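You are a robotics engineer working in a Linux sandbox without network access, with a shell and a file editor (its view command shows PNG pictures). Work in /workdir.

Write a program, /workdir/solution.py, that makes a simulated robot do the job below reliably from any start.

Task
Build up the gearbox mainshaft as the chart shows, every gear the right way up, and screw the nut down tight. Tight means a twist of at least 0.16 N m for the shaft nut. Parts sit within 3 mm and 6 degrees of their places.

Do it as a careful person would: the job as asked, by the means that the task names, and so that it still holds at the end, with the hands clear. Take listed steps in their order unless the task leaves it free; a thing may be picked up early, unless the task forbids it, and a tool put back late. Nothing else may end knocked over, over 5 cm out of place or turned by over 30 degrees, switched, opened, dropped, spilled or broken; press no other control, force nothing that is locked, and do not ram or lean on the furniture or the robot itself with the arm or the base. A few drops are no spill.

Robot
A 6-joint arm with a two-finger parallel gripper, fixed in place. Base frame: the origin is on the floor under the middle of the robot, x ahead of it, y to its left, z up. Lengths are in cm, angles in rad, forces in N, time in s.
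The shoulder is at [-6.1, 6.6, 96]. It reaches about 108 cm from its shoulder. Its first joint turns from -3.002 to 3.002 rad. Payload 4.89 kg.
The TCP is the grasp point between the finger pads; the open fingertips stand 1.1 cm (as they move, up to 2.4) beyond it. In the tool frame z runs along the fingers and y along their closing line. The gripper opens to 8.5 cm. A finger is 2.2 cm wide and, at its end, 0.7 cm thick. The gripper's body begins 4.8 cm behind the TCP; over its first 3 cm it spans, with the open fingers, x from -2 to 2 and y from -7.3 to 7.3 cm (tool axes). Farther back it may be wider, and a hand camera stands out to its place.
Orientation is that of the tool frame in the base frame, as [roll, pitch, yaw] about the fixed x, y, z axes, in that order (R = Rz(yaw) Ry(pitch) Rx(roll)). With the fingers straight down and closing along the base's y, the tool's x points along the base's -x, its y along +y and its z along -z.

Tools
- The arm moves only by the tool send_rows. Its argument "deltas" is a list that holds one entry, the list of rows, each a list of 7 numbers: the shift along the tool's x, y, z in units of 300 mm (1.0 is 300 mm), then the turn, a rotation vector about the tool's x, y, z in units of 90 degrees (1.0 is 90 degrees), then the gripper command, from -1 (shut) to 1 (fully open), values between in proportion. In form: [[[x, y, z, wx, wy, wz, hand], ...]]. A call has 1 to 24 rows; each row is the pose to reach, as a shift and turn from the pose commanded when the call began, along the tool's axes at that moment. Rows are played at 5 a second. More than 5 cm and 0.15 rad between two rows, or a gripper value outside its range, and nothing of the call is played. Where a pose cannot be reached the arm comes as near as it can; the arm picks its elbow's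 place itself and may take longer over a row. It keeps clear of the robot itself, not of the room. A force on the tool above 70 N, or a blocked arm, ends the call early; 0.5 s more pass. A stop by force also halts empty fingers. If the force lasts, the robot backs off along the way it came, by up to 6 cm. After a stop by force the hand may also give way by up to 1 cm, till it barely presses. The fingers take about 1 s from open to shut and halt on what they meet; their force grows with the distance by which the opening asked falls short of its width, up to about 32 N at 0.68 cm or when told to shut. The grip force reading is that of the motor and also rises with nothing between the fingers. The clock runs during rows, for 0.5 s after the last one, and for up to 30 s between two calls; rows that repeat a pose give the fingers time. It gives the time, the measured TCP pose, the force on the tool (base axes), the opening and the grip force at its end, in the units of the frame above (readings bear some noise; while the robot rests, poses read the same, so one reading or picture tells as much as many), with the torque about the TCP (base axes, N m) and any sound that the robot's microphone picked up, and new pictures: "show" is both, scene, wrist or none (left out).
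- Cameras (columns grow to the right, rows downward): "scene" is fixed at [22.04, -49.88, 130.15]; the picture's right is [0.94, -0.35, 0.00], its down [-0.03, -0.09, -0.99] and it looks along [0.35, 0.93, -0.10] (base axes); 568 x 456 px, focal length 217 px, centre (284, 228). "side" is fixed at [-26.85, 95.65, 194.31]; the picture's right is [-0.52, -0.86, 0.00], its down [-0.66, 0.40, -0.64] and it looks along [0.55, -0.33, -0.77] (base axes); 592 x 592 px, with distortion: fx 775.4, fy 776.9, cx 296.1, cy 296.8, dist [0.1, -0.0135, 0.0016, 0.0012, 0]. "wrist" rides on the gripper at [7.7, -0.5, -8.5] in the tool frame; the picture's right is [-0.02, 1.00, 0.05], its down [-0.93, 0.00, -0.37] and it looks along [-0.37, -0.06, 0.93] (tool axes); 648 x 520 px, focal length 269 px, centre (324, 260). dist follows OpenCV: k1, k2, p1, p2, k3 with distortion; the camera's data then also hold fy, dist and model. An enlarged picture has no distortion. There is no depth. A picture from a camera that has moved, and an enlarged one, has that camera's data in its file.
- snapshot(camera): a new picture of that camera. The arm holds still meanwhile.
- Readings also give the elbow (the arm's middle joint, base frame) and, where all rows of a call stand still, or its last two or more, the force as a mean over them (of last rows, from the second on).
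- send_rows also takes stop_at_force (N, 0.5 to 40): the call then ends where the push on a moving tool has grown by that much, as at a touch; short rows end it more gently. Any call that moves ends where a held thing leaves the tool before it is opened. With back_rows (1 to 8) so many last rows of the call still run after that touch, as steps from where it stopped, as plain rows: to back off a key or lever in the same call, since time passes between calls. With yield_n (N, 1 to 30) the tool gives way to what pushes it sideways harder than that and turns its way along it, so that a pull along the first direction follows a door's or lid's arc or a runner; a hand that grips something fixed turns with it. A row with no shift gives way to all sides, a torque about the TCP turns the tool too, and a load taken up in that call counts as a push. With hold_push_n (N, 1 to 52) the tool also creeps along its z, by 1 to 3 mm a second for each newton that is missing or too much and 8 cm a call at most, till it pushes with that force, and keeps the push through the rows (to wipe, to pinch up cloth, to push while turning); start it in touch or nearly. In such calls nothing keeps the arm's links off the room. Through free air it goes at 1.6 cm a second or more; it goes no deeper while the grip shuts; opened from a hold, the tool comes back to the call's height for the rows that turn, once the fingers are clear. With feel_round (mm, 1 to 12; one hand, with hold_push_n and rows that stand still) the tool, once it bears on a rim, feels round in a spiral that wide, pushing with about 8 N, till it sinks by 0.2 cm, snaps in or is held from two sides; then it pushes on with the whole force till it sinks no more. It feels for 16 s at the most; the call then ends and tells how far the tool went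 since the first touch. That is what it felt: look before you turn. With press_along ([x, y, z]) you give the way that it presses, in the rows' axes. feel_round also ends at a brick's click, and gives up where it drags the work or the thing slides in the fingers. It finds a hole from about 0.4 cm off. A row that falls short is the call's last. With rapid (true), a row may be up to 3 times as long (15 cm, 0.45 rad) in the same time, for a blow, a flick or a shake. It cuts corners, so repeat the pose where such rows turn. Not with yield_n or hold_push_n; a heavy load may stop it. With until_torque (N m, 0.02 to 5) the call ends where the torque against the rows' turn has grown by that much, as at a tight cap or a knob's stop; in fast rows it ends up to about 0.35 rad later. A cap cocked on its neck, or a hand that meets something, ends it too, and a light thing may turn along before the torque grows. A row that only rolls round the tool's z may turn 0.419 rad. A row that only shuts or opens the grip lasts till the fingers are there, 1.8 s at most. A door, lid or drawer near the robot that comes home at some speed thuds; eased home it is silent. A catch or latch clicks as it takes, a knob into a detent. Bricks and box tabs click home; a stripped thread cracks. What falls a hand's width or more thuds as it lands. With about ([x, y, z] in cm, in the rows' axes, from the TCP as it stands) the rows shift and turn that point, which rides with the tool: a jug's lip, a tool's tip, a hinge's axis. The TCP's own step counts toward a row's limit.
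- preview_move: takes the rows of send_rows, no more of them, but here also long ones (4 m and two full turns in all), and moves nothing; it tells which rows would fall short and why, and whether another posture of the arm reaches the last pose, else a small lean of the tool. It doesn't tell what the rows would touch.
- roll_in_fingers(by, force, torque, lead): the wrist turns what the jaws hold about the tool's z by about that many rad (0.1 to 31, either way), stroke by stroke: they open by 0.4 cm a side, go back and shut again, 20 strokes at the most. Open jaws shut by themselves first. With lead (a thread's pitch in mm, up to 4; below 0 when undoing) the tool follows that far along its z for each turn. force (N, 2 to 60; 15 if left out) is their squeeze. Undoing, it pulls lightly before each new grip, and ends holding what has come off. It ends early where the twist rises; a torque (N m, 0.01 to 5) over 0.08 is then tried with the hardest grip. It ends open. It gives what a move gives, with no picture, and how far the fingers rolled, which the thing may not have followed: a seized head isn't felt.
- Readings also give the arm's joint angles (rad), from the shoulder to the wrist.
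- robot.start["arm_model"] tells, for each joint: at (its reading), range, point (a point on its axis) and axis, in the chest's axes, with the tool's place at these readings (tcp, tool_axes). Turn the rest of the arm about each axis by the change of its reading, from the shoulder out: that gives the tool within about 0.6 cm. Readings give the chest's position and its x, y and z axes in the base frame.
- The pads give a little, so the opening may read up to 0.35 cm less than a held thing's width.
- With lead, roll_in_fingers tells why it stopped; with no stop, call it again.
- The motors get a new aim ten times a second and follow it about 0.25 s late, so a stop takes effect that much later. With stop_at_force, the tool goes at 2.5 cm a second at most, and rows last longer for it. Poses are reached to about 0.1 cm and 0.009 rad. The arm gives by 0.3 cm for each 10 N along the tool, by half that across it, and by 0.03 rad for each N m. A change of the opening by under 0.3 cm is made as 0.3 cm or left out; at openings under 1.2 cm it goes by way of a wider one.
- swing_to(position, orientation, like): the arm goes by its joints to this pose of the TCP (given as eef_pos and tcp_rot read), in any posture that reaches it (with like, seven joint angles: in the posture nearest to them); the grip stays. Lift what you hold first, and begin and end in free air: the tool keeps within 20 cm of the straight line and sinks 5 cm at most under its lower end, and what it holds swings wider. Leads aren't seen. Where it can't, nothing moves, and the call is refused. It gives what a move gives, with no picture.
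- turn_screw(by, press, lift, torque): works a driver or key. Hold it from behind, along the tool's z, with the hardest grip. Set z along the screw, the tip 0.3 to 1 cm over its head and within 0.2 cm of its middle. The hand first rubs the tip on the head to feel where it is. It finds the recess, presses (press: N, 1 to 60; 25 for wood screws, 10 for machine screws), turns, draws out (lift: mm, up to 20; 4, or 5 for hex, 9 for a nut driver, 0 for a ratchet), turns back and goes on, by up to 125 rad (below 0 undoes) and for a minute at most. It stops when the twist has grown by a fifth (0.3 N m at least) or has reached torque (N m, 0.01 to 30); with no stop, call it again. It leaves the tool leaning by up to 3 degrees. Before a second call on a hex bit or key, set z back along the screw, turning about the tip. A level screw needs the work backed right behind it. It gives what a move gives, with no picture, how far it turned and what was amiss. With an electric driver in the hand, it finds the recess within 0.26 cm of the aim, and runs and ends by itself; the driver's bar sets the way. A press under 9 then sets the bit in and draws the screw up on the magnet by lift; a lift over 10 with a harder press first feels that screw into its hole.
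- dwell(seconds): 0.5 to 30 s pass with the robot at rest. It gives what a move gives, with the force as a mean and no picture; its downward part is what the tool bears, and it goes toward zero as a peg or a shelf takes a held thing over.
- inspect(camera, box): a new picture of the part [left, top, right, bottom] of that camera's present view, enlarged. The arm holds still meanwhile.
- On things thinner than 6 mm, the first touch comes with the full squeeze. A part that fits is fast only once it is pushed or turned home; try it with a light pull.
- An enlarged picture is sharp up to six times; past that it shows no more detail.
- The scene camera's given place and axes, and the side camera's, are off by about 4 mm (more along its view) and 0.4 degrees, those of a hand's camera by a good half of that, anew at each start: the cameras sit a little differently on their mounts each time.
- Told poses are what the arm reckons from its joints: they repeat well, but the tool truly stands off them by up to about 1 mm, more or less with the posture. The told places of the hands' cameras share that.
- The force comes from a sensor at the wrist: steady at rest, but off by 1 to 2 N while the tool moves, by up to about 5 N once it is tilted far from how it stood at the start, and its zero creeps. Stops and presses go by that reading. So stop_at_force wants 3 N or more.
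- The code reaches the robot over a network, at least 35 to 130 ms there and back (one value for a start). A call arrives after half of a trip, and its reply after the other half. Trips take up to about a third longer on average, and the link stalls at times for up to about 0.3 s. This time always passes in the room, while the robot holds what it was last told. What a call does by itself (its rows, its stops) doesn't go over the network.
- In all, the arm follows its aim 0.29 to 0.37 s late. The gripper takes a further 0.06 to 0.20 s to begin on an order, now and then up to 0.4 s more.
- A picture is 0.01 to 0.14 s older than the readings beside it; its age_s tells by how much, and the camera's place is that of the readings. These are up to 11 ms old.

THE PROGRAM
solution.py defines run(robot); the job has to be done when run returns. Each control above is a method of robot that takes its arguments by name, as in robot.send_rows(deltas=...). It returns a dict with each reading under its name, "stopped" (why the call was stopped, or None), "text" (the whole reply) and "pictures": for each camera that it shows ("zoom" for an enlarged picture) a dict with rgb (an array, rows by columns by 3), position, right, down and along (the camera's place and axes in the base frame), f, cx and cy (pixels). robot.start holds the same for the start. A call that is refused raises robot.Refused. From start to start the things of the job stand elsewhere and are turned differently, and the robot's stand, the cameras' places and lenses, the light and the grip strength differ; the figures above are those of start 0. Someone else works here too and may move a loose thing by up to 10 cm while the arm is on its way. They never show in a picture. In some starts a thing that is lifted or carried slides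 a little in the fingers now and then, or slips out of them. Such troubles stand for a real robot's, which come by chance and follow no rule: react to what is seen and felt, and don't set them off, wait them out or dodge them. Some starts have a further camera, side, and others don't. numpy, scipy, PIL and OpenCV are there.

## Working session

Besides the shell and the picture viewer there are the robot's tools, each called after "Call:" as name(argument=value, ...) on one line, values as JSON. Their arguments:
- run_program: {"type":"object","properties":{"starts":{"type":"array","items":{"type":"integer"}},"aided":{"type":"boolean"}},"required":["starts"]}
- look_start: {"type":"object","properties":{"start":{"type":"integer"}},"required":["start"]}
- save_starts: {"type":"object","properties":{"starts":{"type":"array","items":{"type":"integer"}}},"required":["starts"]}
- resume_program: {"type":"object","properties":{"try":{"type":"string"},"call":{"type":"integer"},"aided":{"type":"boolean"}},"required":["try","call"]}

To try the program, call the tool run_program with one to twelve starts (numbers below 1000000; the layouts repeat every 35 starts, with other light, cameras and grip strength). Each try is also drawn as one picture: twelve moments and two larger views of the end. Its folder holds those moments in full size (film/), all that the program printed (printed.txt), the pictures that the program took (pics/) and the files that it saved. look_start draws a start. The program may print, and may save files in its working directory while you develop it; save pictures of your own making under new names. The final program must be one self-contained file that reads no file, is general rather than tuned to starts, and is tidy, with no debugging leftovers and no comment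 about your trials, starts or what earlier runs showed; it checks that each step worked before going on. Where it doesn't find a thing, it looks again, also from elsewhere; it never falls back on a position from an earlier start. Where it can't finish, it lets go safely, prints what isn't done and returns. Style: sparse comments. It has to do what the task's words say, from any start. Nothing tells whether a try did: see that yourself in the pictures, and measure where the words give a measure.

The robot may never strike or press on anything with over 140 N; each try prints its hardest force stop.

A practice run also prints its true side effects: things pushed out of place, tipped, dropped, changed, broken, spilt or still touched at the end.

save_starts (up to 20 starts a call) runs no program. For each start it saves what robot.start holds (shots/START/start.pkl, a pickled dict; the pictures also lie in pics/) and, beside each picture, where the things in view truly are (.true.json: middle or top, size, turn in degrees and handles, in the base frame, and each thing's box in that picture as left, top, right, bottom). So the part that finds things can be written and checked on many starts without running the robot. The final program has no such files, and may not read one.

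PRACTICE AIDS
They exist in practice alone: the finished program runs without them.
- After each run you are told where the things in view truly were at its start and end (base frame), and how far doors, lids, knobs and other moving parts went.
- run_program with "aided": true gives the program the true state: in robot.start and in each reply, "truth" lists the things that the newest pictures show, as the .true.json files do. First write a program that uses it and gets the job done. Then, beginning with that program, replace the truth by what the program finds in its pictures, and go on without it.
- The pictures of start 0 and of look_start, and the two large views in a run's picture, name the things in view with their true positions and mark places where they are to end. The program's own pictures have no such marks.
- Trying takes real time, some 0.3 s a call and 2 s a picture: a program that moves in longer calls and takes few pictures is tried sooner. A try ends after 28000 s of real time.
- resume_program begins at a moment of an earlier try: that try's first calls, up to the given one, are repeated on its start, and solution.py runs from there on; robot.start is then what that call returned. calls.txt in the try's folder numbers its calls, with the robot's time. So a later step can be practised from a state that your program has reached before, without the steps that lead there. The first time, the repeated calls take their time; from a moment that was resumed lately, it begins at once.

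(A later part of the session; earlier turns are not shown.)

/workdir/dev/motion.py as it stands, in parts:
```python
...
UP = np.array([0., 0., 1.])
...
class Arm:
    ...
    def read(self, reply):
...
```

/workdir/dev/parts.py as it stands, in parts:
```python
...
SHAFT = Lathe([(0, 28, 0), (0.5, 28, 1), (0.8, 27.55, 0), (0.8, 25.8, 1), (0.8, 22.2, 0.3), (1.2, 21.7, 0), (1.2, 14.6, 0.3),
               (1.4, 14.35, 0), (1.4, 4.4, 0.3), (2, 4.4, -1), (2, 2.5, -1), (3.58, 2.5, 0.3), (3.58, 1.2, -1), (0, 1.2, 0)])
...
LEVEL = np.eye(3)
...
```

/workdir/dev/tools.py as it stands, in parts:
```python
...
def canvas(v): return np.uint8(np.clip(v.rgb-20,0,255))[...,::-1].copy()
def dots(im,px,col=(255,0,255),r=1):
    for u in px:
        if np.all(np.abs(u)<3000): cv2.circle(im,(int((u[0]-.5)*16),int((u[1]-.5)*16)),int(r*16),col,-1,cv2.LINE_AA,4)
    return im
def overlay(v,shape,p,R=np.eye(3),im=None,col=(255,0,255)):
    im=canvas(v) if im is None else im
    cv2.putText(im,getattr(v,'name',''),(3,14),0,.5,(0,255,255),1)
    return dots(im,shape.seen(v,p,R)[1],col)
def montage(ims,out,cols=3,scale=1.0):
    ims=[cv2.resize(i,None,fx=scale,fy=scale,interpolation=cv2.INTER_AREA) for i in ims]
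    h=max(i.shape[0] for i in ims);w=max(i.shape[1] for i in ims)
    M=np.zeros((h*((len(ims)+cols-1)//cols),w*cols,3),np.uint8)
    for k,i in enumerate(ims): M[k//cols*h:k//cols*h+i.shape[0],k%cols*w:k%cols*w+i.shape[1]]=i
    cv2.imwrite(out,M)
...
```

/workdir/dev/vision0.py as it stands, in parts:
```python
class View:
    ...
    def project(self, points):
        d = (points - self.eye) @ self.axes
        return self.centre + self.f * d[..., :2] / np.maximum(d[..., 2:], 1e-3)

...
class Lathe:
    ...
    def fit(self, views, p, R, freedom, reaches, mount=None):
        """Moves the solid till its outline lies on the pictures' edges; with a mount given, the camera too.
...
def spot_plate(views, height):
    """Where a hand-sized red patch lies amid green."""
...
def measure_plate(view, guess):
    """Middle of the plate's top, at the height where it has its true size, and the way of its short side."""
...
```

```bash
cd /workdir && cat dev/survey.py dev/log.py dev/exp4.py dev/tools.py
```

```text
class Trouble(Exception):
    pass


class Bench:
    """What the hand's camera has found: the shaft, the fixed things round it and the loose parts."""

    def __init__(self, robot, arm):
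        self.robot, self.arm = robot, arm
        self.lens = View(robot.start['pictures']['wrist'])
        self.mount = np.zeros(6)
        self.shaft = self.way = self.room = None
        self.things = []

    def pixels(self, points, p, R):
        d = ((points - p) @ R - self.arm.eye) @ self.arm.eye_axes
        return self.lens.centre + self.lens.f * d[:, :2] / np.maximum(d[:, 2:], 1e-3)

    def snapshot(self):
        return View(self.robot.snapshot(camera='wrist')['pictures']['wrist'], self.mount)

    def zoom(self, centre, radius, height=0.):
        rim = centre + radius * circle(12)
        size = self.lens.size
        pixels = np.clip(self.pixels(np.vstack([rim, rim + height * UP]), self.arm.p, self.arm.R), 0, size)
        half = size / 2 * np.clip((np.ptp(pixels, axis=0) / size).max(), 1 / 6, 1)
        middle = np.clip((pixels.min(0) + pixels.max(0)) / 2, half, size - half)
        box = [int(round(edge)) for edge in np.r_[middle - half, middle + half]]
        return View(self.robot.inspect(camera='wrist', box=box)['pictures']['zoom'], self.mount)

    def sees(self, p, R, centre, radius):
        """Whether a disc of the bench is well in view: past the fingers and, if it is small, past the shaft."""
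        eye, rim = p + R @ self.arm.eye, centre + radius * circle(12)
        rays, slant = (rim - eye) @ R, np.hypot(*(eye - centre)[:2]) / (eye - centre)[2]
        return (self.lens.shows(self.pixels(rim, p, R)).all() and np.all(-rays[:, 0] < 0.68 * rays[:, 2])
                and 0.15 * (radius < 8) <= slant < 0.75 and (radius > 8 or self.room.distance(np.linspace(centre, eye, 20)[5:]).min() > 2.5))

    def look(self, centre, radius, side=0.):
        """An enlarged picture of a disc of the bench; side turns the viewpoint round it."""
        arm = self.arm
        if side or not self.sees(arm.p, arm.R, centre, radius):
            poses = []
            for turn, slant, lean, distance in itertools.product(np.arange(-2, 2.1, 0.4), (0.2, 0.35, 0.5, 0.62), (-0.1, 0.1), (26, 40, 45)):
                azimuth = radial(centre) + turn
                R = tool(azimuth, slant + lean)
                p = centre - distance * tool(azimuth, slant)[:, 2] - R @ arm.eye
                poses.append((abs(turn - side) + abs(slant - 0.3) + abs(distance - 41) / 30 + lean, p, R))
            for _, p, R in sorted(poses, key=lambda pose: pose[0]):
                q = inverse(p, R)
                if q is not None and q[2] > 0.3 and self.sees(p, R, centre, radius) and arm.clearance(q, 8.5) > 2.5:
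                    arm.opening = 8.5
                    arm.travel(p, R, rest=2)
                    break
            else:
                return None
        return self.zoom(centre, radius, 2.5)

    def hover(self, eye, azimuth):
        for lean in np.arange(0.05, 0.8, 0.08):
            R = tool(azimuth, lean)
            q = inverse(eye - R @ self.arm.eye, R)
            if q is not None and q[2] > 0.3:
                self.arm.travel(eye - R @ self.arm.eye, R, rest=2)
                break
        return self.snapshot()

    def find_shaft(self):
        arm, level = self.arm, SHOULDER[2] - 21
        arm.opening, arm.room = 8.5, Room(level + 3)
        views = [View(self.robot.start['pictures'][name]) for name in ('wrist', 'scene')]
        facing = np.arctan2(*(arm.p - SHOULDER)[1::-1])
        for turn in (0., 0.7, -0.7, 1.4, -1.4):
            if turn:
                views.append(self.hover(SHOULDER + 38 * heading(facing + turn) + 32 * UP, facing + turn))
            spot = spot_plate(views, level)
            if spot is None:
                continue
            arm.room.put('shaft', spot, spot, 14, level + SHAFT_TOP + 1)
            views.append(self.hover(spot - 12 * heading(radial(spot) + turn / 2) + 42 * UP, radial(spot) + turn / 2))
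            plate = measure_plate(views[-1], spot)
            if plate and self.measure_shaft(*plate):
                return
        raise Trouble('the shaft was not found')

    def measure_shaft(self, plate, way):
        """Views from all round fix both the shaft and how the camera sits on the hand."""
        arm, shaft, wide, close = self.arm, plate - PLATE[2] * UP, [], []
        arm.room.put('shaft', shaft, shaft, 2.5, shaft[2] + SHAFT_TOP + 0.8)
        for turn, lean, *offset in ((0, 0, 0, 0, 5.5), (-1, 0, 3, 6, 4.5), (-2.1, 0, 0, 0, 5), (1, 0, 3, -6, 4.5), (2.1, 0, 0, 0, 5),
                                    (0.8, 0.77, 2, 0, 5), (0, 0.77, 2, 0, 5), (-0.8, 0.77, 2, 0, 5)):
            R = tool(radial(shaft) + turn, lean)
            p = shaft + SHAFT_TOP * UP - R @ offset
            if inverse(p, R) is not None:
                arm.travel(p, R, rest=4)
                wide.append(self.snapshot())
                close.append(self.zoom(shaft + 20 * UP, 2, 9))
        shaft = SHAFT.fit(wide + close, shaft, LEVEL, [1, 1, 1, 0, 0, 0], (0.9, 0.7, 0.5, 0.4, 0.3, 0.2))[0]
        shaft, _, match, change = SHAFT.fit(wide + close, shaft, LEVEL, [1, 1, 1, 0, 0, 0] + [0.25] * 3 + [0.005] * 3,
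                                            (0.3, 0.25, 0.2, 0.15, 0.1, 0.07, 0.05, 0.04), self.mount)
        if match < 0.42:
            return False
        self.shaft, self.way, self.mount = shaft, way, change[6:]
        self.room = room = arm.room = Room(shaft[2] + 3.5)
        for radius, top in ((0.8, SHAFT_TOP), (1.2, 22), (1.4, 14.5), (2.2, 4.4), (3.6, 2.5), (5.2, 2.3)):
            room.put(('shaft', top), shaft, shaft, radius, shaft[2] + top)
        across = np.cross(UP, way)
        for k in range(-2, 3):
            middle = shaft + 2.35 * k * way
            room.put(('plate', k), middle - 6.3 * across, middle + 6.3 * across, 1.4, shaft[2] + PLATE[2])
        for corner in itertools.product((-4.7, 4.7), (-6.2, 6.2)):
            bolt = shaft + corner[0] * way + corner[1] * across
            room.put(corner, bolt, bolt, 0.9, shaft[2] + 2)
        room.put_chart(*find_chart(wide, shaft, way), 22)
        return True

    def note(self, thing):
        for other in [other for other in self.things if np.hypot(*(other.p - thing.p)[:2]) < max(other.kind.radius, thing.kind.radius)]:
            self.forget(other)
        self.things.append(thing)
        profile = thing.kind.shape.profile
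        self.room.put((thing, 0), thing.p, thing.p, thing.kind.radius, thing.p[2] + profile[profile[:, 0] > thing.kind.radius - 0.3, 1].max())
        self.room.put((thing, 1), thing.p, thing.p, profile[profile[:, 1] > thing.kind.height - 0.5, 0].max(), thing.p[2] + thing.kind.height)

    def forget(self, thing):
        self.things.remove(thing)
        del self.room.blocks[thing, 0], self.room.blocks[thing, 1]

    def examine(self, spot, side=0.):
        """Looks closely at a spot and notes the part that lies there."""
        centre = np.r_[spot[:2], self.shaft[2]]
        view = self.look(centre, 5.2, side)
        things = [identify(view, spot, centre[2]) for spot in round_spots(view, centre, 5)[:3]] if view else []
        best = max(things, key=lambda thing: thing.evidence, default=None)
        if best and best.match > (0.62 if best.kind.shape.hexagon else 0.52):
            self.note(best)

    def scan(self, centres, side=0.):
        """Looks over squares of the bench for parts that aren't noted yet."""
        views = []
        for centre in centres:
            view = self.look(centre, 16, side)
            if view is None:
                continue
            views.append(view)
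            for spot in round_spots(view, centre, 21)[:30]:
                if self.room.distance(np.array([[*spot[:2], self.shaft[2]]]), skip=('bench',))[0] > 0.5:
                    thing = identify(view, spot, self.shaft[2])
                    if thing.match > 0.42:
                        self.examine(thing.p)
        return views

    def squares(self, depths, offsets):
        return [self.shaft + depth * self.way + offset * np.cross(UP, self.way) for offset in offsets for depth in depths]

    def missing(self, names):
        return Counter(names) - Counter(thing.kind.name for thing in self.things)

    def survey(self):
        views = self.scan(self.squares((-9, 10), (-39, -13, 13, 39)))
        self.seek([name for name, _ in CHART], self.shaft)
        for k, (a, b) in enumerate(find_rails(views, self.shaft, self.way, self.things)):
            self.room.put(('rail', k), a, b, 0.8, self.shaft[2] + RAIL_TOP)
            self.room.put(('rail foot', k), a, b, 1.6, self.shaft[2] + 0.4)

    def seek(self, names, near):
        """Scans outward from a place, and again from other sides, till the named parts are all noted."""
        centres = sorted(self.squares((-14, 0, 14), (-46, -23, 0, 23, 46)), key=lambda centre: np.linalg.norm(centre - near))
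        for side, centre in itertools.product((0.7, -0.7), [np.r_[near[:2], self.shaft[2]]] + centres):
            if not self.missing(names):
                break
            self.scan([centre], side)


import time as _time, traceback as _tb
np.set_printoptions(suppress=True, precision=2, linewidth=250)
_ARM = [None]
def log(*a):
    with open('log.txt', 'a') as f: print('%6.1f' % (_ARM[0].reply['clock'] if _ARM[0] else 0), *a, file=f)
def _wrap(owner, name, show):
    f = owner[name] if isinstance(owner, dict) else getattr(owner, name)
    def g(*a, **k):
        r = f(*a, **k)
        s = show(r, *a, **k)
        if s: log(name, s)
        return r
    owner.__setitem__(name, g) if isinstance(owner, dict) else setattr(owner, name, g)
def _t(t): return t and '%s%s %s tilt %.0f m %.2f e %.2f' % (t.kind.name, '^' * t.kind.inverted, t.p, np.degrees(np.arccos(min(1, t.R[2, 2]))), t.match, t.evidence)
_wrap(Arm, '__init__', lambda r, s, *a: _ARM.__setitem__(0, s))
_wrap(globals(), 'identify', lambda r, v, *a: ('zoom ' if v.scale(r.p) > 26 else '   tile ') + _t(r))
_wrap(globals(), 'find_chart', lambda r, v, S, w: '%s rel %s angle %.0f' % (r[0], np.array([w, np.cross(UP, w)]) @ (r[0] - S), np.degrees(np.arcsin(np.cross(w, r[1])[2]))))
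_wrap(globals(), 'find_rails', lambda r, v, S, w, t: str([[(np.array([w, np.cross(UP, w)]) @ (e - S)).round(1).tolist() for e in x] for x in r]))
_wrap(Bench, 'measure_shaft', lambda r, s, *a: '%s %s %s %s' % (r, s.shaft.tolist(), s.way.tolist(), s.mount.tolist()) if r else 'failed')
_wrap(Bench, 'note', lambda r, s, t: _t(t))

def run(robot):
    arm = Arm(robot); b = Bench(robot, arm)
    b.find_shaft(); b.survey()
    for t in b.things: log('FINAL', _t(t))
    print('missing', dict(b.missing([n for n, _ in CHART])), len(b.things), 'cpu %.0f' % _time.process_time())
import pickle, glob, json, sys, time, re
np.set_printoptions(suppress=True,precision=2,linewidth=200)
def pic(path):
    path=path.replace('.png','').replace('.json','')
    c=json.load(open(path+'.json')); c['rgb']=cv2.imread(path+'.png')[...,::-1].copy(); return c
def V(path,mount=np.zeros(6)):
    v=View(pic(path),mount); v.name=path.split('/')[-1][:-4]; return v
def canvas(v): return np.uint8(np.clip(v.rgb-20,0,255))[...,::-1].copy()
def dots(im,px,col=(255,0,255),r=1):
    for u in px:
        if np.all(np.abs(u)<3000): cv2.circle(im,(int((u[0]-.5)*16),int((u[1]-.5)*16)),int(r*16),col,-1,cv2.LINE_AA,4)
    return im
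def overlay(v,shape,p,R=np.eye(3),im=None,col=(255,0,255)):
    im=canvas(v) if im is None else im
    cv2.putText(im,getattr(v,'name',''),(3,14),0,.5,(0,255,255),1)
    return dots(im,shape.seen(v,p,R)[1],col)
def montage(ims,out,cols=3,scale=1.0):
    ims=[cv2.resize(i,None,fx=scale,fy=scale,interpolation=cv2.INTER_AREA) for i in ims]
    h=max(i.shape[0] for i in ims);w=max(i.shape[1] for i in ims)
    M=np.zeros((h*((len(ims)+cols-1)//cols),w*cols,3),np.uint8)
    for k,i in enumerate(ims): M[k//cols*h:k//cols*h+i.shape[0],k%cols*w:k%cols*w+i.shape[1]]=i
    cv2.imwrite(out,M)
def truth(s):
    T={}
    for c in ('side','wrist','scene'):
        for t in (lambda j: j['things'] if isinstance(j,dict) else j)(json.load(open(f'/workdir/shots/{s%35}/pics/000_{c}.true.json'))): T[(t['name'],tuple(t['centre']))]=t
    return list(T.values())
def profile_step(shape,cases,reach):
    """cases: (view,p,R). per-vertex (dr,dz,strength) and per-limb dr"""
    D={}
    for v,p,R in cases:
        pts,px,n,w,idx=shape.seen(v,p,R,144)
        if not len(pts): continue
        W=p+pts@R.T; sc=v.scale(W)
        o,st=v.nearest_edges(px,n,np.maximum(reach*sc,1.5))
        rad=pts*[1,1,0]; rad/=np.linalg.norm(rad,axis=1,keepdims=True)
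        gr=((v.project(W+.01*rad@R.T)-px)*n).sum(1)/.01; gz=((v.project(W+.01*R[:,2])-px)*n).sum(1)/.01
        for k in set(idx): D.setdefault(k,[]).append(np.c_[gr,gz,o,st][idx==k])
    out={}
    for k,rows in D.items():
        M=np.vstack(rows); J=M[:,:2] if k>=0 else M[:,:1]; x=np.zeros(J.shape[1])
        for _ in range(8):
            r=M[:,2]-J@x; w=M[:,3]/(1+r**2/2)**2
            x=np.linalg.solve((J.T*w)@J+100*np.eye(len(x)),(J.T*w)@M[:,2])
        out[k]=(x,w.mean(),len(M))
    return out
```

```bash
cd /workdir && for s in 1 15 26 33 9 27; do echo == $s; ls runs/009_start$s | tr '\n' ' '; ls runs/009_start$s/pics | wc -l; grep -c identify runs/009_start$s/log.txt; grep -E 'measure_shaft|find_chart|find_rails' runs/009_start$s/log.txt; done; cat runs/009_start27/calls.txt; cat runs/009_start27/printed.txt | tail -20; ls runs/009_start27/pics; cat dev/exp2.py
```

```text
== 1
calls.txt film film.png log.txt pics printed.txt solution.py 94
103
  32.6 find_chart [79.46 37.28 73.93] rel [22.19 17.5 ] angle -2
  32.6 measure_shaft True [72.51091694182966, 9.887125854370383, 73.93411539130737] [0.7933094434333893, 0.6088186322373899, 0.0] [0.09067496567122024, -0.10886179096378339, 0.011078968867566187, -0.0009557690956882477, 0.0006718095766532059, -0.000975881614168705]
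  77.1 find_rails [[[-6.4, -34.1], [1.2, -34.1]], [[-15.0, 36.8], [8.4, 36.8]]]
== 15
calls.txt film film.png log.txt pics printed.txt solution.py 132
129
  35.7 measure_shaft failed
  77.8 find_chart [32.05 93.94 74.27] rel [25.02  4.46] angle 0
  77.8 measure_shaft True [21.724306252171377, 70.71786555852916, 74.27076524465991] [0.5603090214121411, 0.8282836473842574, 0.0] [-0.1306937992364523, 0.05662836800940266, -0.5806647389313553, 0.0005949797636286262, -0.005440826583727741, 0.007600701989385222]
 133.1 find_rails [[[-6.6, -34.2], [1.0, -34.2]], [[-14.8, 36.7], [8.4, 36.7]]]
== 26
calls.txt film film.png log.txt pics printed.txt solution.py 240
118
  31.7 measure_shaft failed
  70.7 measure_shaft failed
 108.4 measure_shaft failed
 153.3 measure_shaft failed
 195.4 find_chart [ 90.47 -40.16  74.71] rel [19.88 10.33] angle -2
 195.4 measure_shaft True [68.88535479216294, -34.15261105509287, 74.70544392298815] [0.7310558542036346, -0.6823176225443647, -0.0] [-0.131330811096887, 0.09766078118184908, 0.07978092136730246, -0.008768311583675477, -0.002885270277561699, -0.0024930270656913795]
 240.0 find_rails [[[-6.0, -34.4], [1.6, -34.4]], [[-15.4, 36.6], [7.8, 36.6]]]
== 33
calls.txt film film.png log.txt pics printed.txt solution.py 96
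113
  34.7 find_chart [32.24 85.36 73.01] rel [20.83  6.87] angle 6
  34.7 measure_shaft True [27.511526415820853, 63.935104125705955, 73.0103472703521] [0.5102017475978841, 0.8600547521803859, 0.0] [-0.0029415772612991133, 0.23412697948003897, -0.7043121700284366, 0.0010473309513091334, -0.004003096665295936, -0.0010518076513268927]
  91.2 find_rails [[[-6.6, -34.2], [1.0, -34.2]], [[-14.6, 36.7], [8.6, 36.7]]]
== 9
calls.txt film film.png log.txt pics printed.txt solution.py 170
415
  32.0 find_chart [78.57 13.66 73.89] rel [16.45  5.78] angle 0
  32.0 measure_shaft True [72.35479831704171, -2.63824557365729, 73.88851054203508] [0.645942195081471, 0.7633863246177068, 0.0] [-0.19525526737343815, 0.028084056158872276, -0.1063640789796517, 0.004972839498450502, 0.003104661665269401, -0.00023311324375438846]
 250.8 find_rails [[[-6.2, -34.2], [1.4, -34.2]], [[-15.0, 36.6], [8.2, 36.6]]]
== 27
calls.txt film film.png pics printed.txt solution.py 24
1 3.9 s send_rows
2 4.0 s snapshot
3 9.6 s send_rows
4 10.6 s send_rows
5 10.6 s snapshot
6 16.4 s send_rows
7 17.3 s send_rows
8 17.4 s snapshot
9 20.0 s send_rows
10 20.1 s snapshot
11 22.9 s send_rows
12 22.9 s snapshot
13 28.6 s send_rows
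14 30.5 s send_rows
15 30.6 s snapshot
16 36.5 s send_rows
17 38.8 s send_rows
18 38.9 s snapshot
19 42.9 s send_rows
20 43.0 s snapshot
21 47.5 s send_rows
22 47.5 s snapshot
Traceback (most recent call last):
  File "solution.py", line 826, in run
    b.find_shaft(); b.survey()
    ~~~~~~~~~~~~^^
  File "solution.py", line 712, in find_shaft
    raise Trouble('the shaft was not found')
<run_path>.Trouble: the shaft was not found
000_scene.json
000_scene.png
000_side.json
000_side.png
000_wrist.json
000_wrist.png
002_wrist.json
002_wrist.png
006_wrist.json
006_wrist.png
010_wrist.json
010_wrist.png
012_wrist.json
012_wrist.png
015_wrist.json
015_wrist.png
019_wrist.json
019_wrist.png
023_wrist.json
023_wrist.png
026_wrist.json
026_wrist.png
028_wrist.json
028_wrist.png
# name, grip width, pad corner above the part's foot, height, radius, seat, contact middle above foot
ORDER = [('large bearing', 5.8, .15, 1.4, 2.9, 4.4, .8), ('thrust washer', 4.8, -.5, .4, 2.4, 5.8, .2), ('gear bush', 3.4, .5, 3.4, 1.7, 6.2, 1.9), ('first gear', 4.5, 2.45, 3.4, 4.55, 6.2, 2.9), ('baulk ring', 5.3, .1, .8, 2.65, 8.75, .5),
  ('synchro hub', 6.4, .15, 1.8, 3.2, 9.3, 1.), ('baulk ring', 5.3, .1, .8, 2.65, 10.8, .5), ('gear bush', 3.4, .9, 3.4, 1.7, 10.8, 2.2), ('second gear', 7.85, .5, 3.4, 3.95, 10.8, 1.9), ('thrust washer', 4.8, -.5, .4, 2.4, 14.2, .2),
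  ('third gear', 7.05, .15, 2.2, 3.55, 14.6, .7), ('wide spacer', 3.2, .15, 1.6, 1.6, 16.8, .9), ('fourth gear', 6.05, .15, 2.2, 3.05, 18.4, .7), ('blue shim', 3.8, -.4, .4, 1.9, 20.6, .2), ('small bearing', 4.7, .15, 1.2, 2.35, 21., .7), ('narrow spacer', 2.8, .15, 1.0, 1.4, 22.2, .6),
  ('fifth gear', 5.05, .15, 2.2, 2.55, 23.2, .7), ('lock washer', 3.0, -.3, .4, 1.5, 25.4, .2), ('nut', 2.6, .2, 1.2, 1.4, 25.8, .7)]

def settle(A, p, R, tries=2, **kw):
    for _ in range(tries):
        e = p - A.p; E = R @ A.R.T
        if np.linalg.norm(e) < .03 and Rot.from_matrix(E).magnitude() < .004: break
        A.line(A.aim[0] + e, E @ A.aim[1], rest=1, **kw)

def run(robot):
    A = Arm(robot); T = 73.72
    side = robot.start['pictures']['side']
    room = A.room = Room(T)
    S = np.array([62.25, 51.51, T]); TOP = T + 27.7
    room.put('shaft', S, S, 1.35, TOP - 13); room.put('shaft2', S, S, 1.15, TOP - 5.5); room.put('shaft3', S, S, .8, TOP); room.put('collar', S, S, 3.7, T + 3.0)
    d = np.array([-.635, .772, 0]); e = np.array([.772, .635, 0])
    for k in (-4, 0, 4): room.put('plate%d' % k, S + k * e - 6 * d, S + k * e + 6 * d, 2, T + (1.2 if k else .6))
    room.put_chart(np.array([75.1, 70, T]), e, 21.5)
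    room.put('rail', [31.5, 75.6], [49, 86], .7, T + 1.2); room.put('rail2', [76, 19], [81, 23], .7, T + 1.2)
    things = [dict(name=t['name'], P=np.r_[t['centre'][:2], t['foot_top_z'][0] - .08], r=t['size'][0] / 2, h=t['size'][2]) for t in robot.start['truth']]
    things += [dict(name='fifth gear', P=np.array([78.5, 30.4, T]), r=2.55, h=2.2), dict(name='lock washer', P=np.array([78.6, 21.05, T + 1.2]), r=1.5, h=.4), dict(name='nut', P=np.array([67.85, 15.0, T]), r=1.4, h=1.2)]
    for k, t in enumerate(things): room.put(k, t['P'], t['P'], t['r'], t['P'][2] + t['h'])
    def held_truth(tag, name, held):
        P = A.p + A.R @ held
        t = min((t for t in A.reply['truth'] if t['name'] == name), key=lambda t: np.linalg.norm(t['centre'] - P), default=None)
        if t: print('      truth', tag, 'dev', (np.array(t['centre']) - [0, 0, t['size'][2] / 2 + .08] - P).round(2), 'tilt', t['tilt'], 'foot', round(t['foot_top_z'][0] - 73.8, 1))
    for n, (name, gw, low, h, rad, seat, mid) in enumerate(ORDER[:NPARTS]):
      for attempt in range(2):
        k = [k for k, t in enumerate(things) if t['name'] == name and k in room.blocks][0]
        P = things[k]['P']; w_open = min(gw + 1.2, 8.5); best = None
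        for lean in np.radians([0, 15, 25, 30, 35, 38, 40, 42, 44, 46]):
            hh = mid - low
            ahead = (min(hh / max(np.tan(lean), 1e-3), 2.2 * np.cos(lean)) - hh * np.tan(lean)) / 2
            def pose(P, az):
                R = tool(az, lean); return P + low * UP - ahead * heading(az) - R @ [1.1, 0, tip(gw)], R
            pts = A.shape(gw); pts = pts[pts[:, 2] < -4.7]
            p, R = pose(S + seat * UP, radial(S))
            cs = min(room.distance(p + z * UP + pts @ R.T).min() for z in np.arange(0, 24, 1.))
            if cs < .2: continue
            for da in np.radians(np.arange(-120, 121, 10)):
                p, R = pose(P, radial(P) + da)
                qs = [inverse(p + d * UP, R) for d in (0, 3, 6)]
                if any(q is None for q in qs): continue
                c = min(A.clearance(q, w_open, skip=(k, 'bench')) for q in qs)
                cb = (p + pts @ R.T)[:, 2].min() - T
                sc = min(c, cb, 1.5) + 1.5 * min(cs, .9) - 0.15 * abs(da) - lean * .2
                if best is None or sc > best[0]: best = (sc, c, cb, cs, p, R, lean, da)
        _, c, cb, cs, p, R, lean, da = best
        print('=====', n + 1, name, 'clear %.2f bench %.2f shaft %.2f lean %.0f da %.0f' % (c, cb, cs, np.degrees(lean), np.degrees(da)))
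        A.opening = w_open; A.load = np.zeros((0, 3))
        A.travel(p + 5 * UP, R); settle(A, p + 5 * UP, R)
        A.line(A.aim[0] - 4.3 * UP, step=2.5, rest=1); settle(A, p + .7 * UP, R)
        A.line(A.aim[0] - .7 * UP, step=.4, rest=1, stop_at_force=8); say(A, 'down')
        A.jaws(0, rest=2); say(A, 'shut')
        del room.blocks[k]
        held = A.R.T @ (P - A.p)
        ring = np.array([heading(a) * rad for a in np.arange(12) * np.pi / 6]); A.load = (P + ring - A.p) @ A.R
        A.line(A.aim[0] + 5 * UP, step=2, rest=2, show='wrist'); say(A, 'lifted'); held_truth('lifted', name, held)
        c = A.reply['pictures']['wrist']
        R = tool(radial(S), lean)
        over = S * [1, 1, 0] + (TOP + 2.5) * UP - R @ held
        if A.width > 1: A.travel(over, R, rest=1)
        if A.width < 1:
            say(A, 'LOST'); A.jaws(8); r = zoom_at(robot, 'side', side, S + 15 * UP, 40)
            t = min((t for t in r['truth'] if t['name'] == name and np.hypot(*(t['centre'] - S)[:2]) > 3), key=lambda t: np.linalg.norm(t['centre'] - P)); print(t)
            P = things[k]['P'] = np.r_[t['centre'][:2], t['foot_top_z'][0] - .08]; room.put(k, P, P, rad, P[2] + h)
            continue
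        A.line(A.aim[0] - 2 * UP, rest=1); settle(A, over - 2 * UP, R); 
        A.line(rest=2, show='wrist'); say(A, 'above'); held_truth('above', name, held); f0 = A.force
        zoom_at(robot, 'wrist', A.reply['pictures']['wrist'], A.p + A.R @ held, 3.5)
        goal = T + seat + max(0, -low) * 1.0
        for z in (TOP - 3, TOP - 8, TOP - 15, goal + .3, goal - .3):
            now = (A.p + A.R @ held)[2]
            if z < goal - .31 or (goal - .2 < z < goal + .29): continue
            for again in range(3):
                ok = A.line(A.aim[0] - ((A.p + A.R @ held)[2] - z) * UP, step=.5, rest=2, stop_at_force=6)
                f = A.force - f0
                say(A, '  to %.1f at %.2f off %s df %s' % (z - T, (A.p + A.R @ held)[2] - T, (A.p + A.R @ held - S)[:2].round(2), f.round(1)))
                if np.hypot(*f[:2]) > 1.5: A.line(A.aim[0] + .015 * f * [1, 1, 0], rest=1)
                if ok or z < goal or A.width < 1: break
        A.jaws(w_open, rest=1); say(A, 'open')
        r = zoom_at(robot, 'side', side, S + (seat + 5) * UP, 10)
        print([(t['name'], (np.array(t['centre'][:2]) - S[:2]).round(1).tolist(), round(t['foot_top_z'][0] - 73.8, 1), t['tilt']) for t in r['truth'] if np.hypot(*(t['centre'][:2] - S[:2])) < 3 and t['name'] == name], 'want', seat)
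        A.line(A.aim[0] - 7 * R[:, 2], step=2, rest=1, show='wrist'); say(A, 'left')
        room.put(('stack', n), S, S, rad, T + seat + h)
        breakgrep: runs/009_start27/log.txt: No such file or directory
grep: runs/009_start27/log.txt: No such file or directory
```

View /workdir/start0/pics/000_side.png

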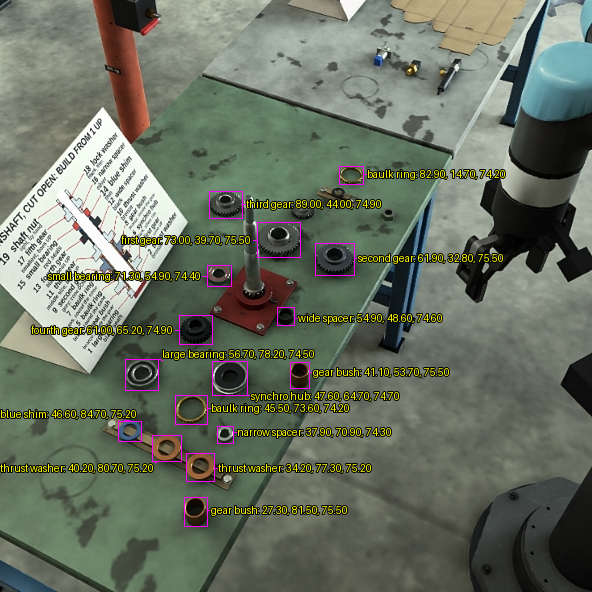

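```bash
cd /workdir && cat > dev/t_plate2.py <<'E'
for f in ('motion','vision0','parts','tools'): exec(open(f'/workdir/dev/{f}.py').read())
ims=[]
for s in (27,26,15,1,33,9):
    d=f'/workdir/runs/009_start{s}/pics/'
    fs=sorted(glob.glob(d+'*_wrist.png'))
    views=[V(d+'000_wrist'),V(d+'000_scene')]
    spot=spot_plate(views,75)
    v=V(fs[1]); r=measure_plate(v,spot)
    print(s,spot,r)
    im=canvas(v); dots(im,v.project(spot[None]),r=3); cv2.putText(im,str(s),(3,20),0,.8,(0,255,255),2); ims.append(im)
montage(ims,'/workdir/pics/pl2.png',3,.7)
E
python3 dev/t_plate2.py
```

```text
27 [74. 25. 75.] None
26 [ 69. -34.  75.] (array([ 68.53, -33.55,  76.45]), array([ 0.73, -0.68, -0.  ]))
15 [20. 72. 75.] (array([21.58, 70.92, 74.61]), array([0.56, 0.83, 0.  ]))
1 [71. 11. 75.] (array([72.43,  9.7 , 75.07]), array([0.79, 0.61, 0.  ]))
33 [28. 62. 75.] (array([27.5 , 63.91, 73.85]), array([0.51, 0.86, 0.  ]))
9 [71. -3. 75.] (array([72.47, -2.59, 74.84]), array([0.65, 0.76, 0.  ]))
```

View /workdir/pics/pl2.png

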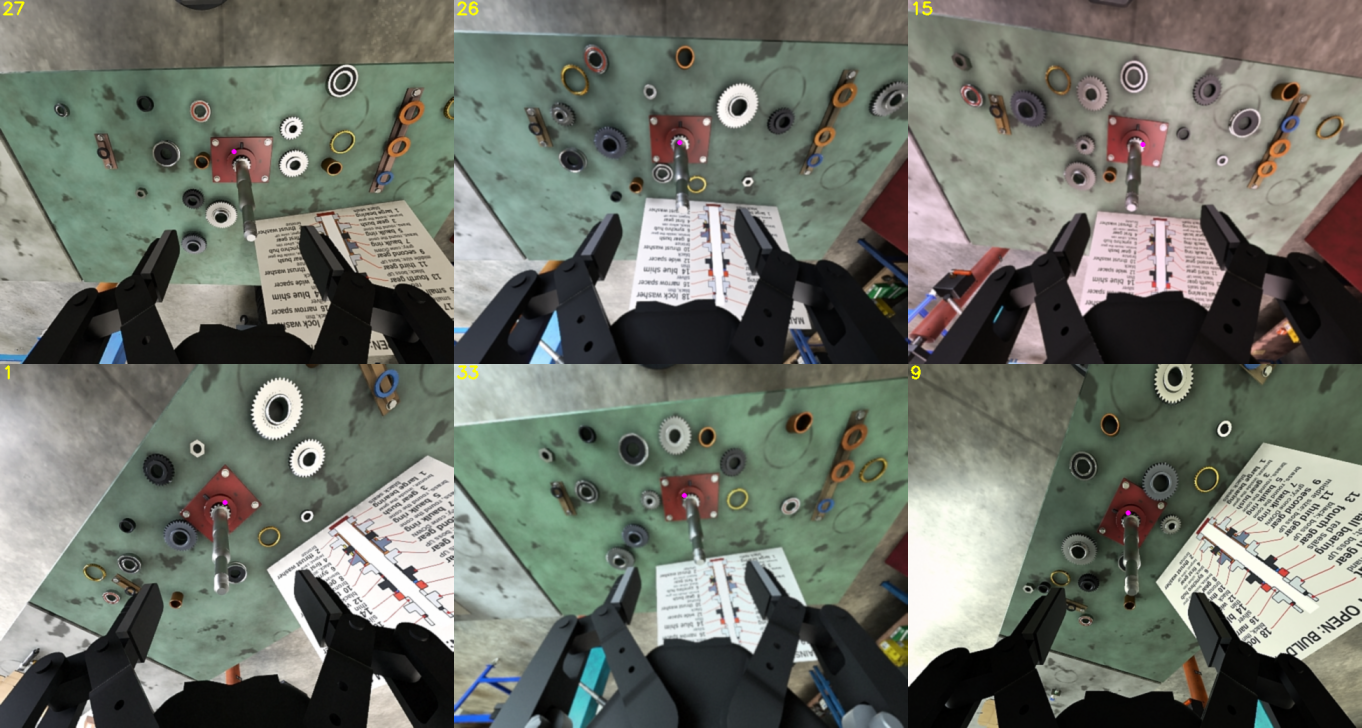

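```bash
cd /workdir && ls runs/009_start26/pics | grep png | head -90 | tr '\n' ' '; cat > dev/t_shaft2.py <<'E'
for f in ('motion','vision0','parts','tools'): exec(open(f'/workdir/dev/{f}.py').read())
s=int(sys.argv[1])
d=f'/workdir/runs/009_start{s}/pics/'
fs=sorted(glob.glob(d+'*.png'))
fs=[f for f in fs if '000_' not in f]
views=[V(d+'000_wrist'),V(d+'000_scene')]
spot=spot_plate(views,75)
plate,way=measure_plate(V(fs[0]),spot)
vs=[V(f) for f in fs[1:17]]
shaft=plate-1.2*UP; print(shaft)
t=time.time()
shaft,_,m,_=SHAFT.fit(vs, shaft, LEVEL, [1, 1, 1, 0, 0, 0], (0.9, 0.7, 0.5, 0.4, 0.3, 0.2)); print(shaft,m)
shaft, _, match, change = SHAFT.fit(vs, shaft, LEVEL, [1, 1, 1, 0, 0, 0] + [0.25] * 3 + [0.005] * 3,(0.3, 0.25, 0.2, 0.15, 0.1, 0.07, 0.05, 0.04), np.zeros(6))
print(shaft,match,change[6:9],change[9:]*1000,time.time()-t)
montage([overlay(v,SHAFT,shaft) for v in vs[1::2]],'/workdir/pics/sh2.png',4,.6)
E
python3 dev/t_shaft2.py 15; python3 dev/t_shaft2.py 26
```

```text
000_scene.png 000_side.png 000_wrist.png 002_wrist.png 004_wrist.png 005_zoom.png 008_wrist.png 009_zoom.png 011_wrist.png 012_zoom.png 016_wrist.png 017_zoom.png 019_wrist.png 020_zoom.png 023_wrist.png 024_zoom.png 026_wrist.png 027_zoom.png 030_wrist.png 031_zoom.png 034_wrist.png 036_wrist.png 039_wrist.png 040_zoom.png 042_wrist.png 043_zoom.png 046_wrist.png 047_zoom.png 051_wrist.png 052_zoom.png 054_wrist.png 055_zoom.png 058_wrist.png 059_zoom.png 061_wrist.png 062_zoom.png 065_wrist.png 066_zoom.png 068_wrist.png 071_wrist.png 073_wrist.png 074_zoom.png 077_wrist.png 078_zoom.png 080_wrist.png 081_zoom.png 085_wrist.png 086_zoom.png 088_wrist.png 089_zoom.png 092_wrist.png 093_zoom.png 096_wrist.png 097_zoom.png 099_wrist.png 100_zoom.png 104_wrist.png 108_wrist.png 110_wrist.png 111_zoom.png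 114_wrist.png 115_zoom.png 117_wrist.png 118_zoom.png 122_wrist.png 123_zoom.png 125_wrist.png 126_zoom.png 129_wrist.png 130_zoom.png 132_wrist.png 133_zoom.png 135_wrist.png 136_zoom.png 139_wrist.png 141_wrist.png 143_wrist.png 144_zoom.png 147_wrist.png 148_zoom.png 150_wrist.png 151_zoom.png 155_wrist.png 156_zoom.png 158_wrist.png 159_zoom.png 161_wrist.png 162_zoom.png 165_wrist.png 166_zoom.png [21.58 70.92 73.41]
[21.53 70.83 73.7 ] 0.44406361150070295
[21.68 70.8  73.32] 0.41355816502456083 [-0.13 -0.33  0.16] [ 0.1  0.5 -4.3] 0.6751120090484619
[ 68.53 -33.55  75.25]
[ 68.84 -33.83  74.64] 0.3912967741420406
[ 68.86 -33.92  74.67] 0.2962744338964916 [-0.03  0.07  0.06] [-4.19 -0.4  -3.26] 0.6520776748657227
```

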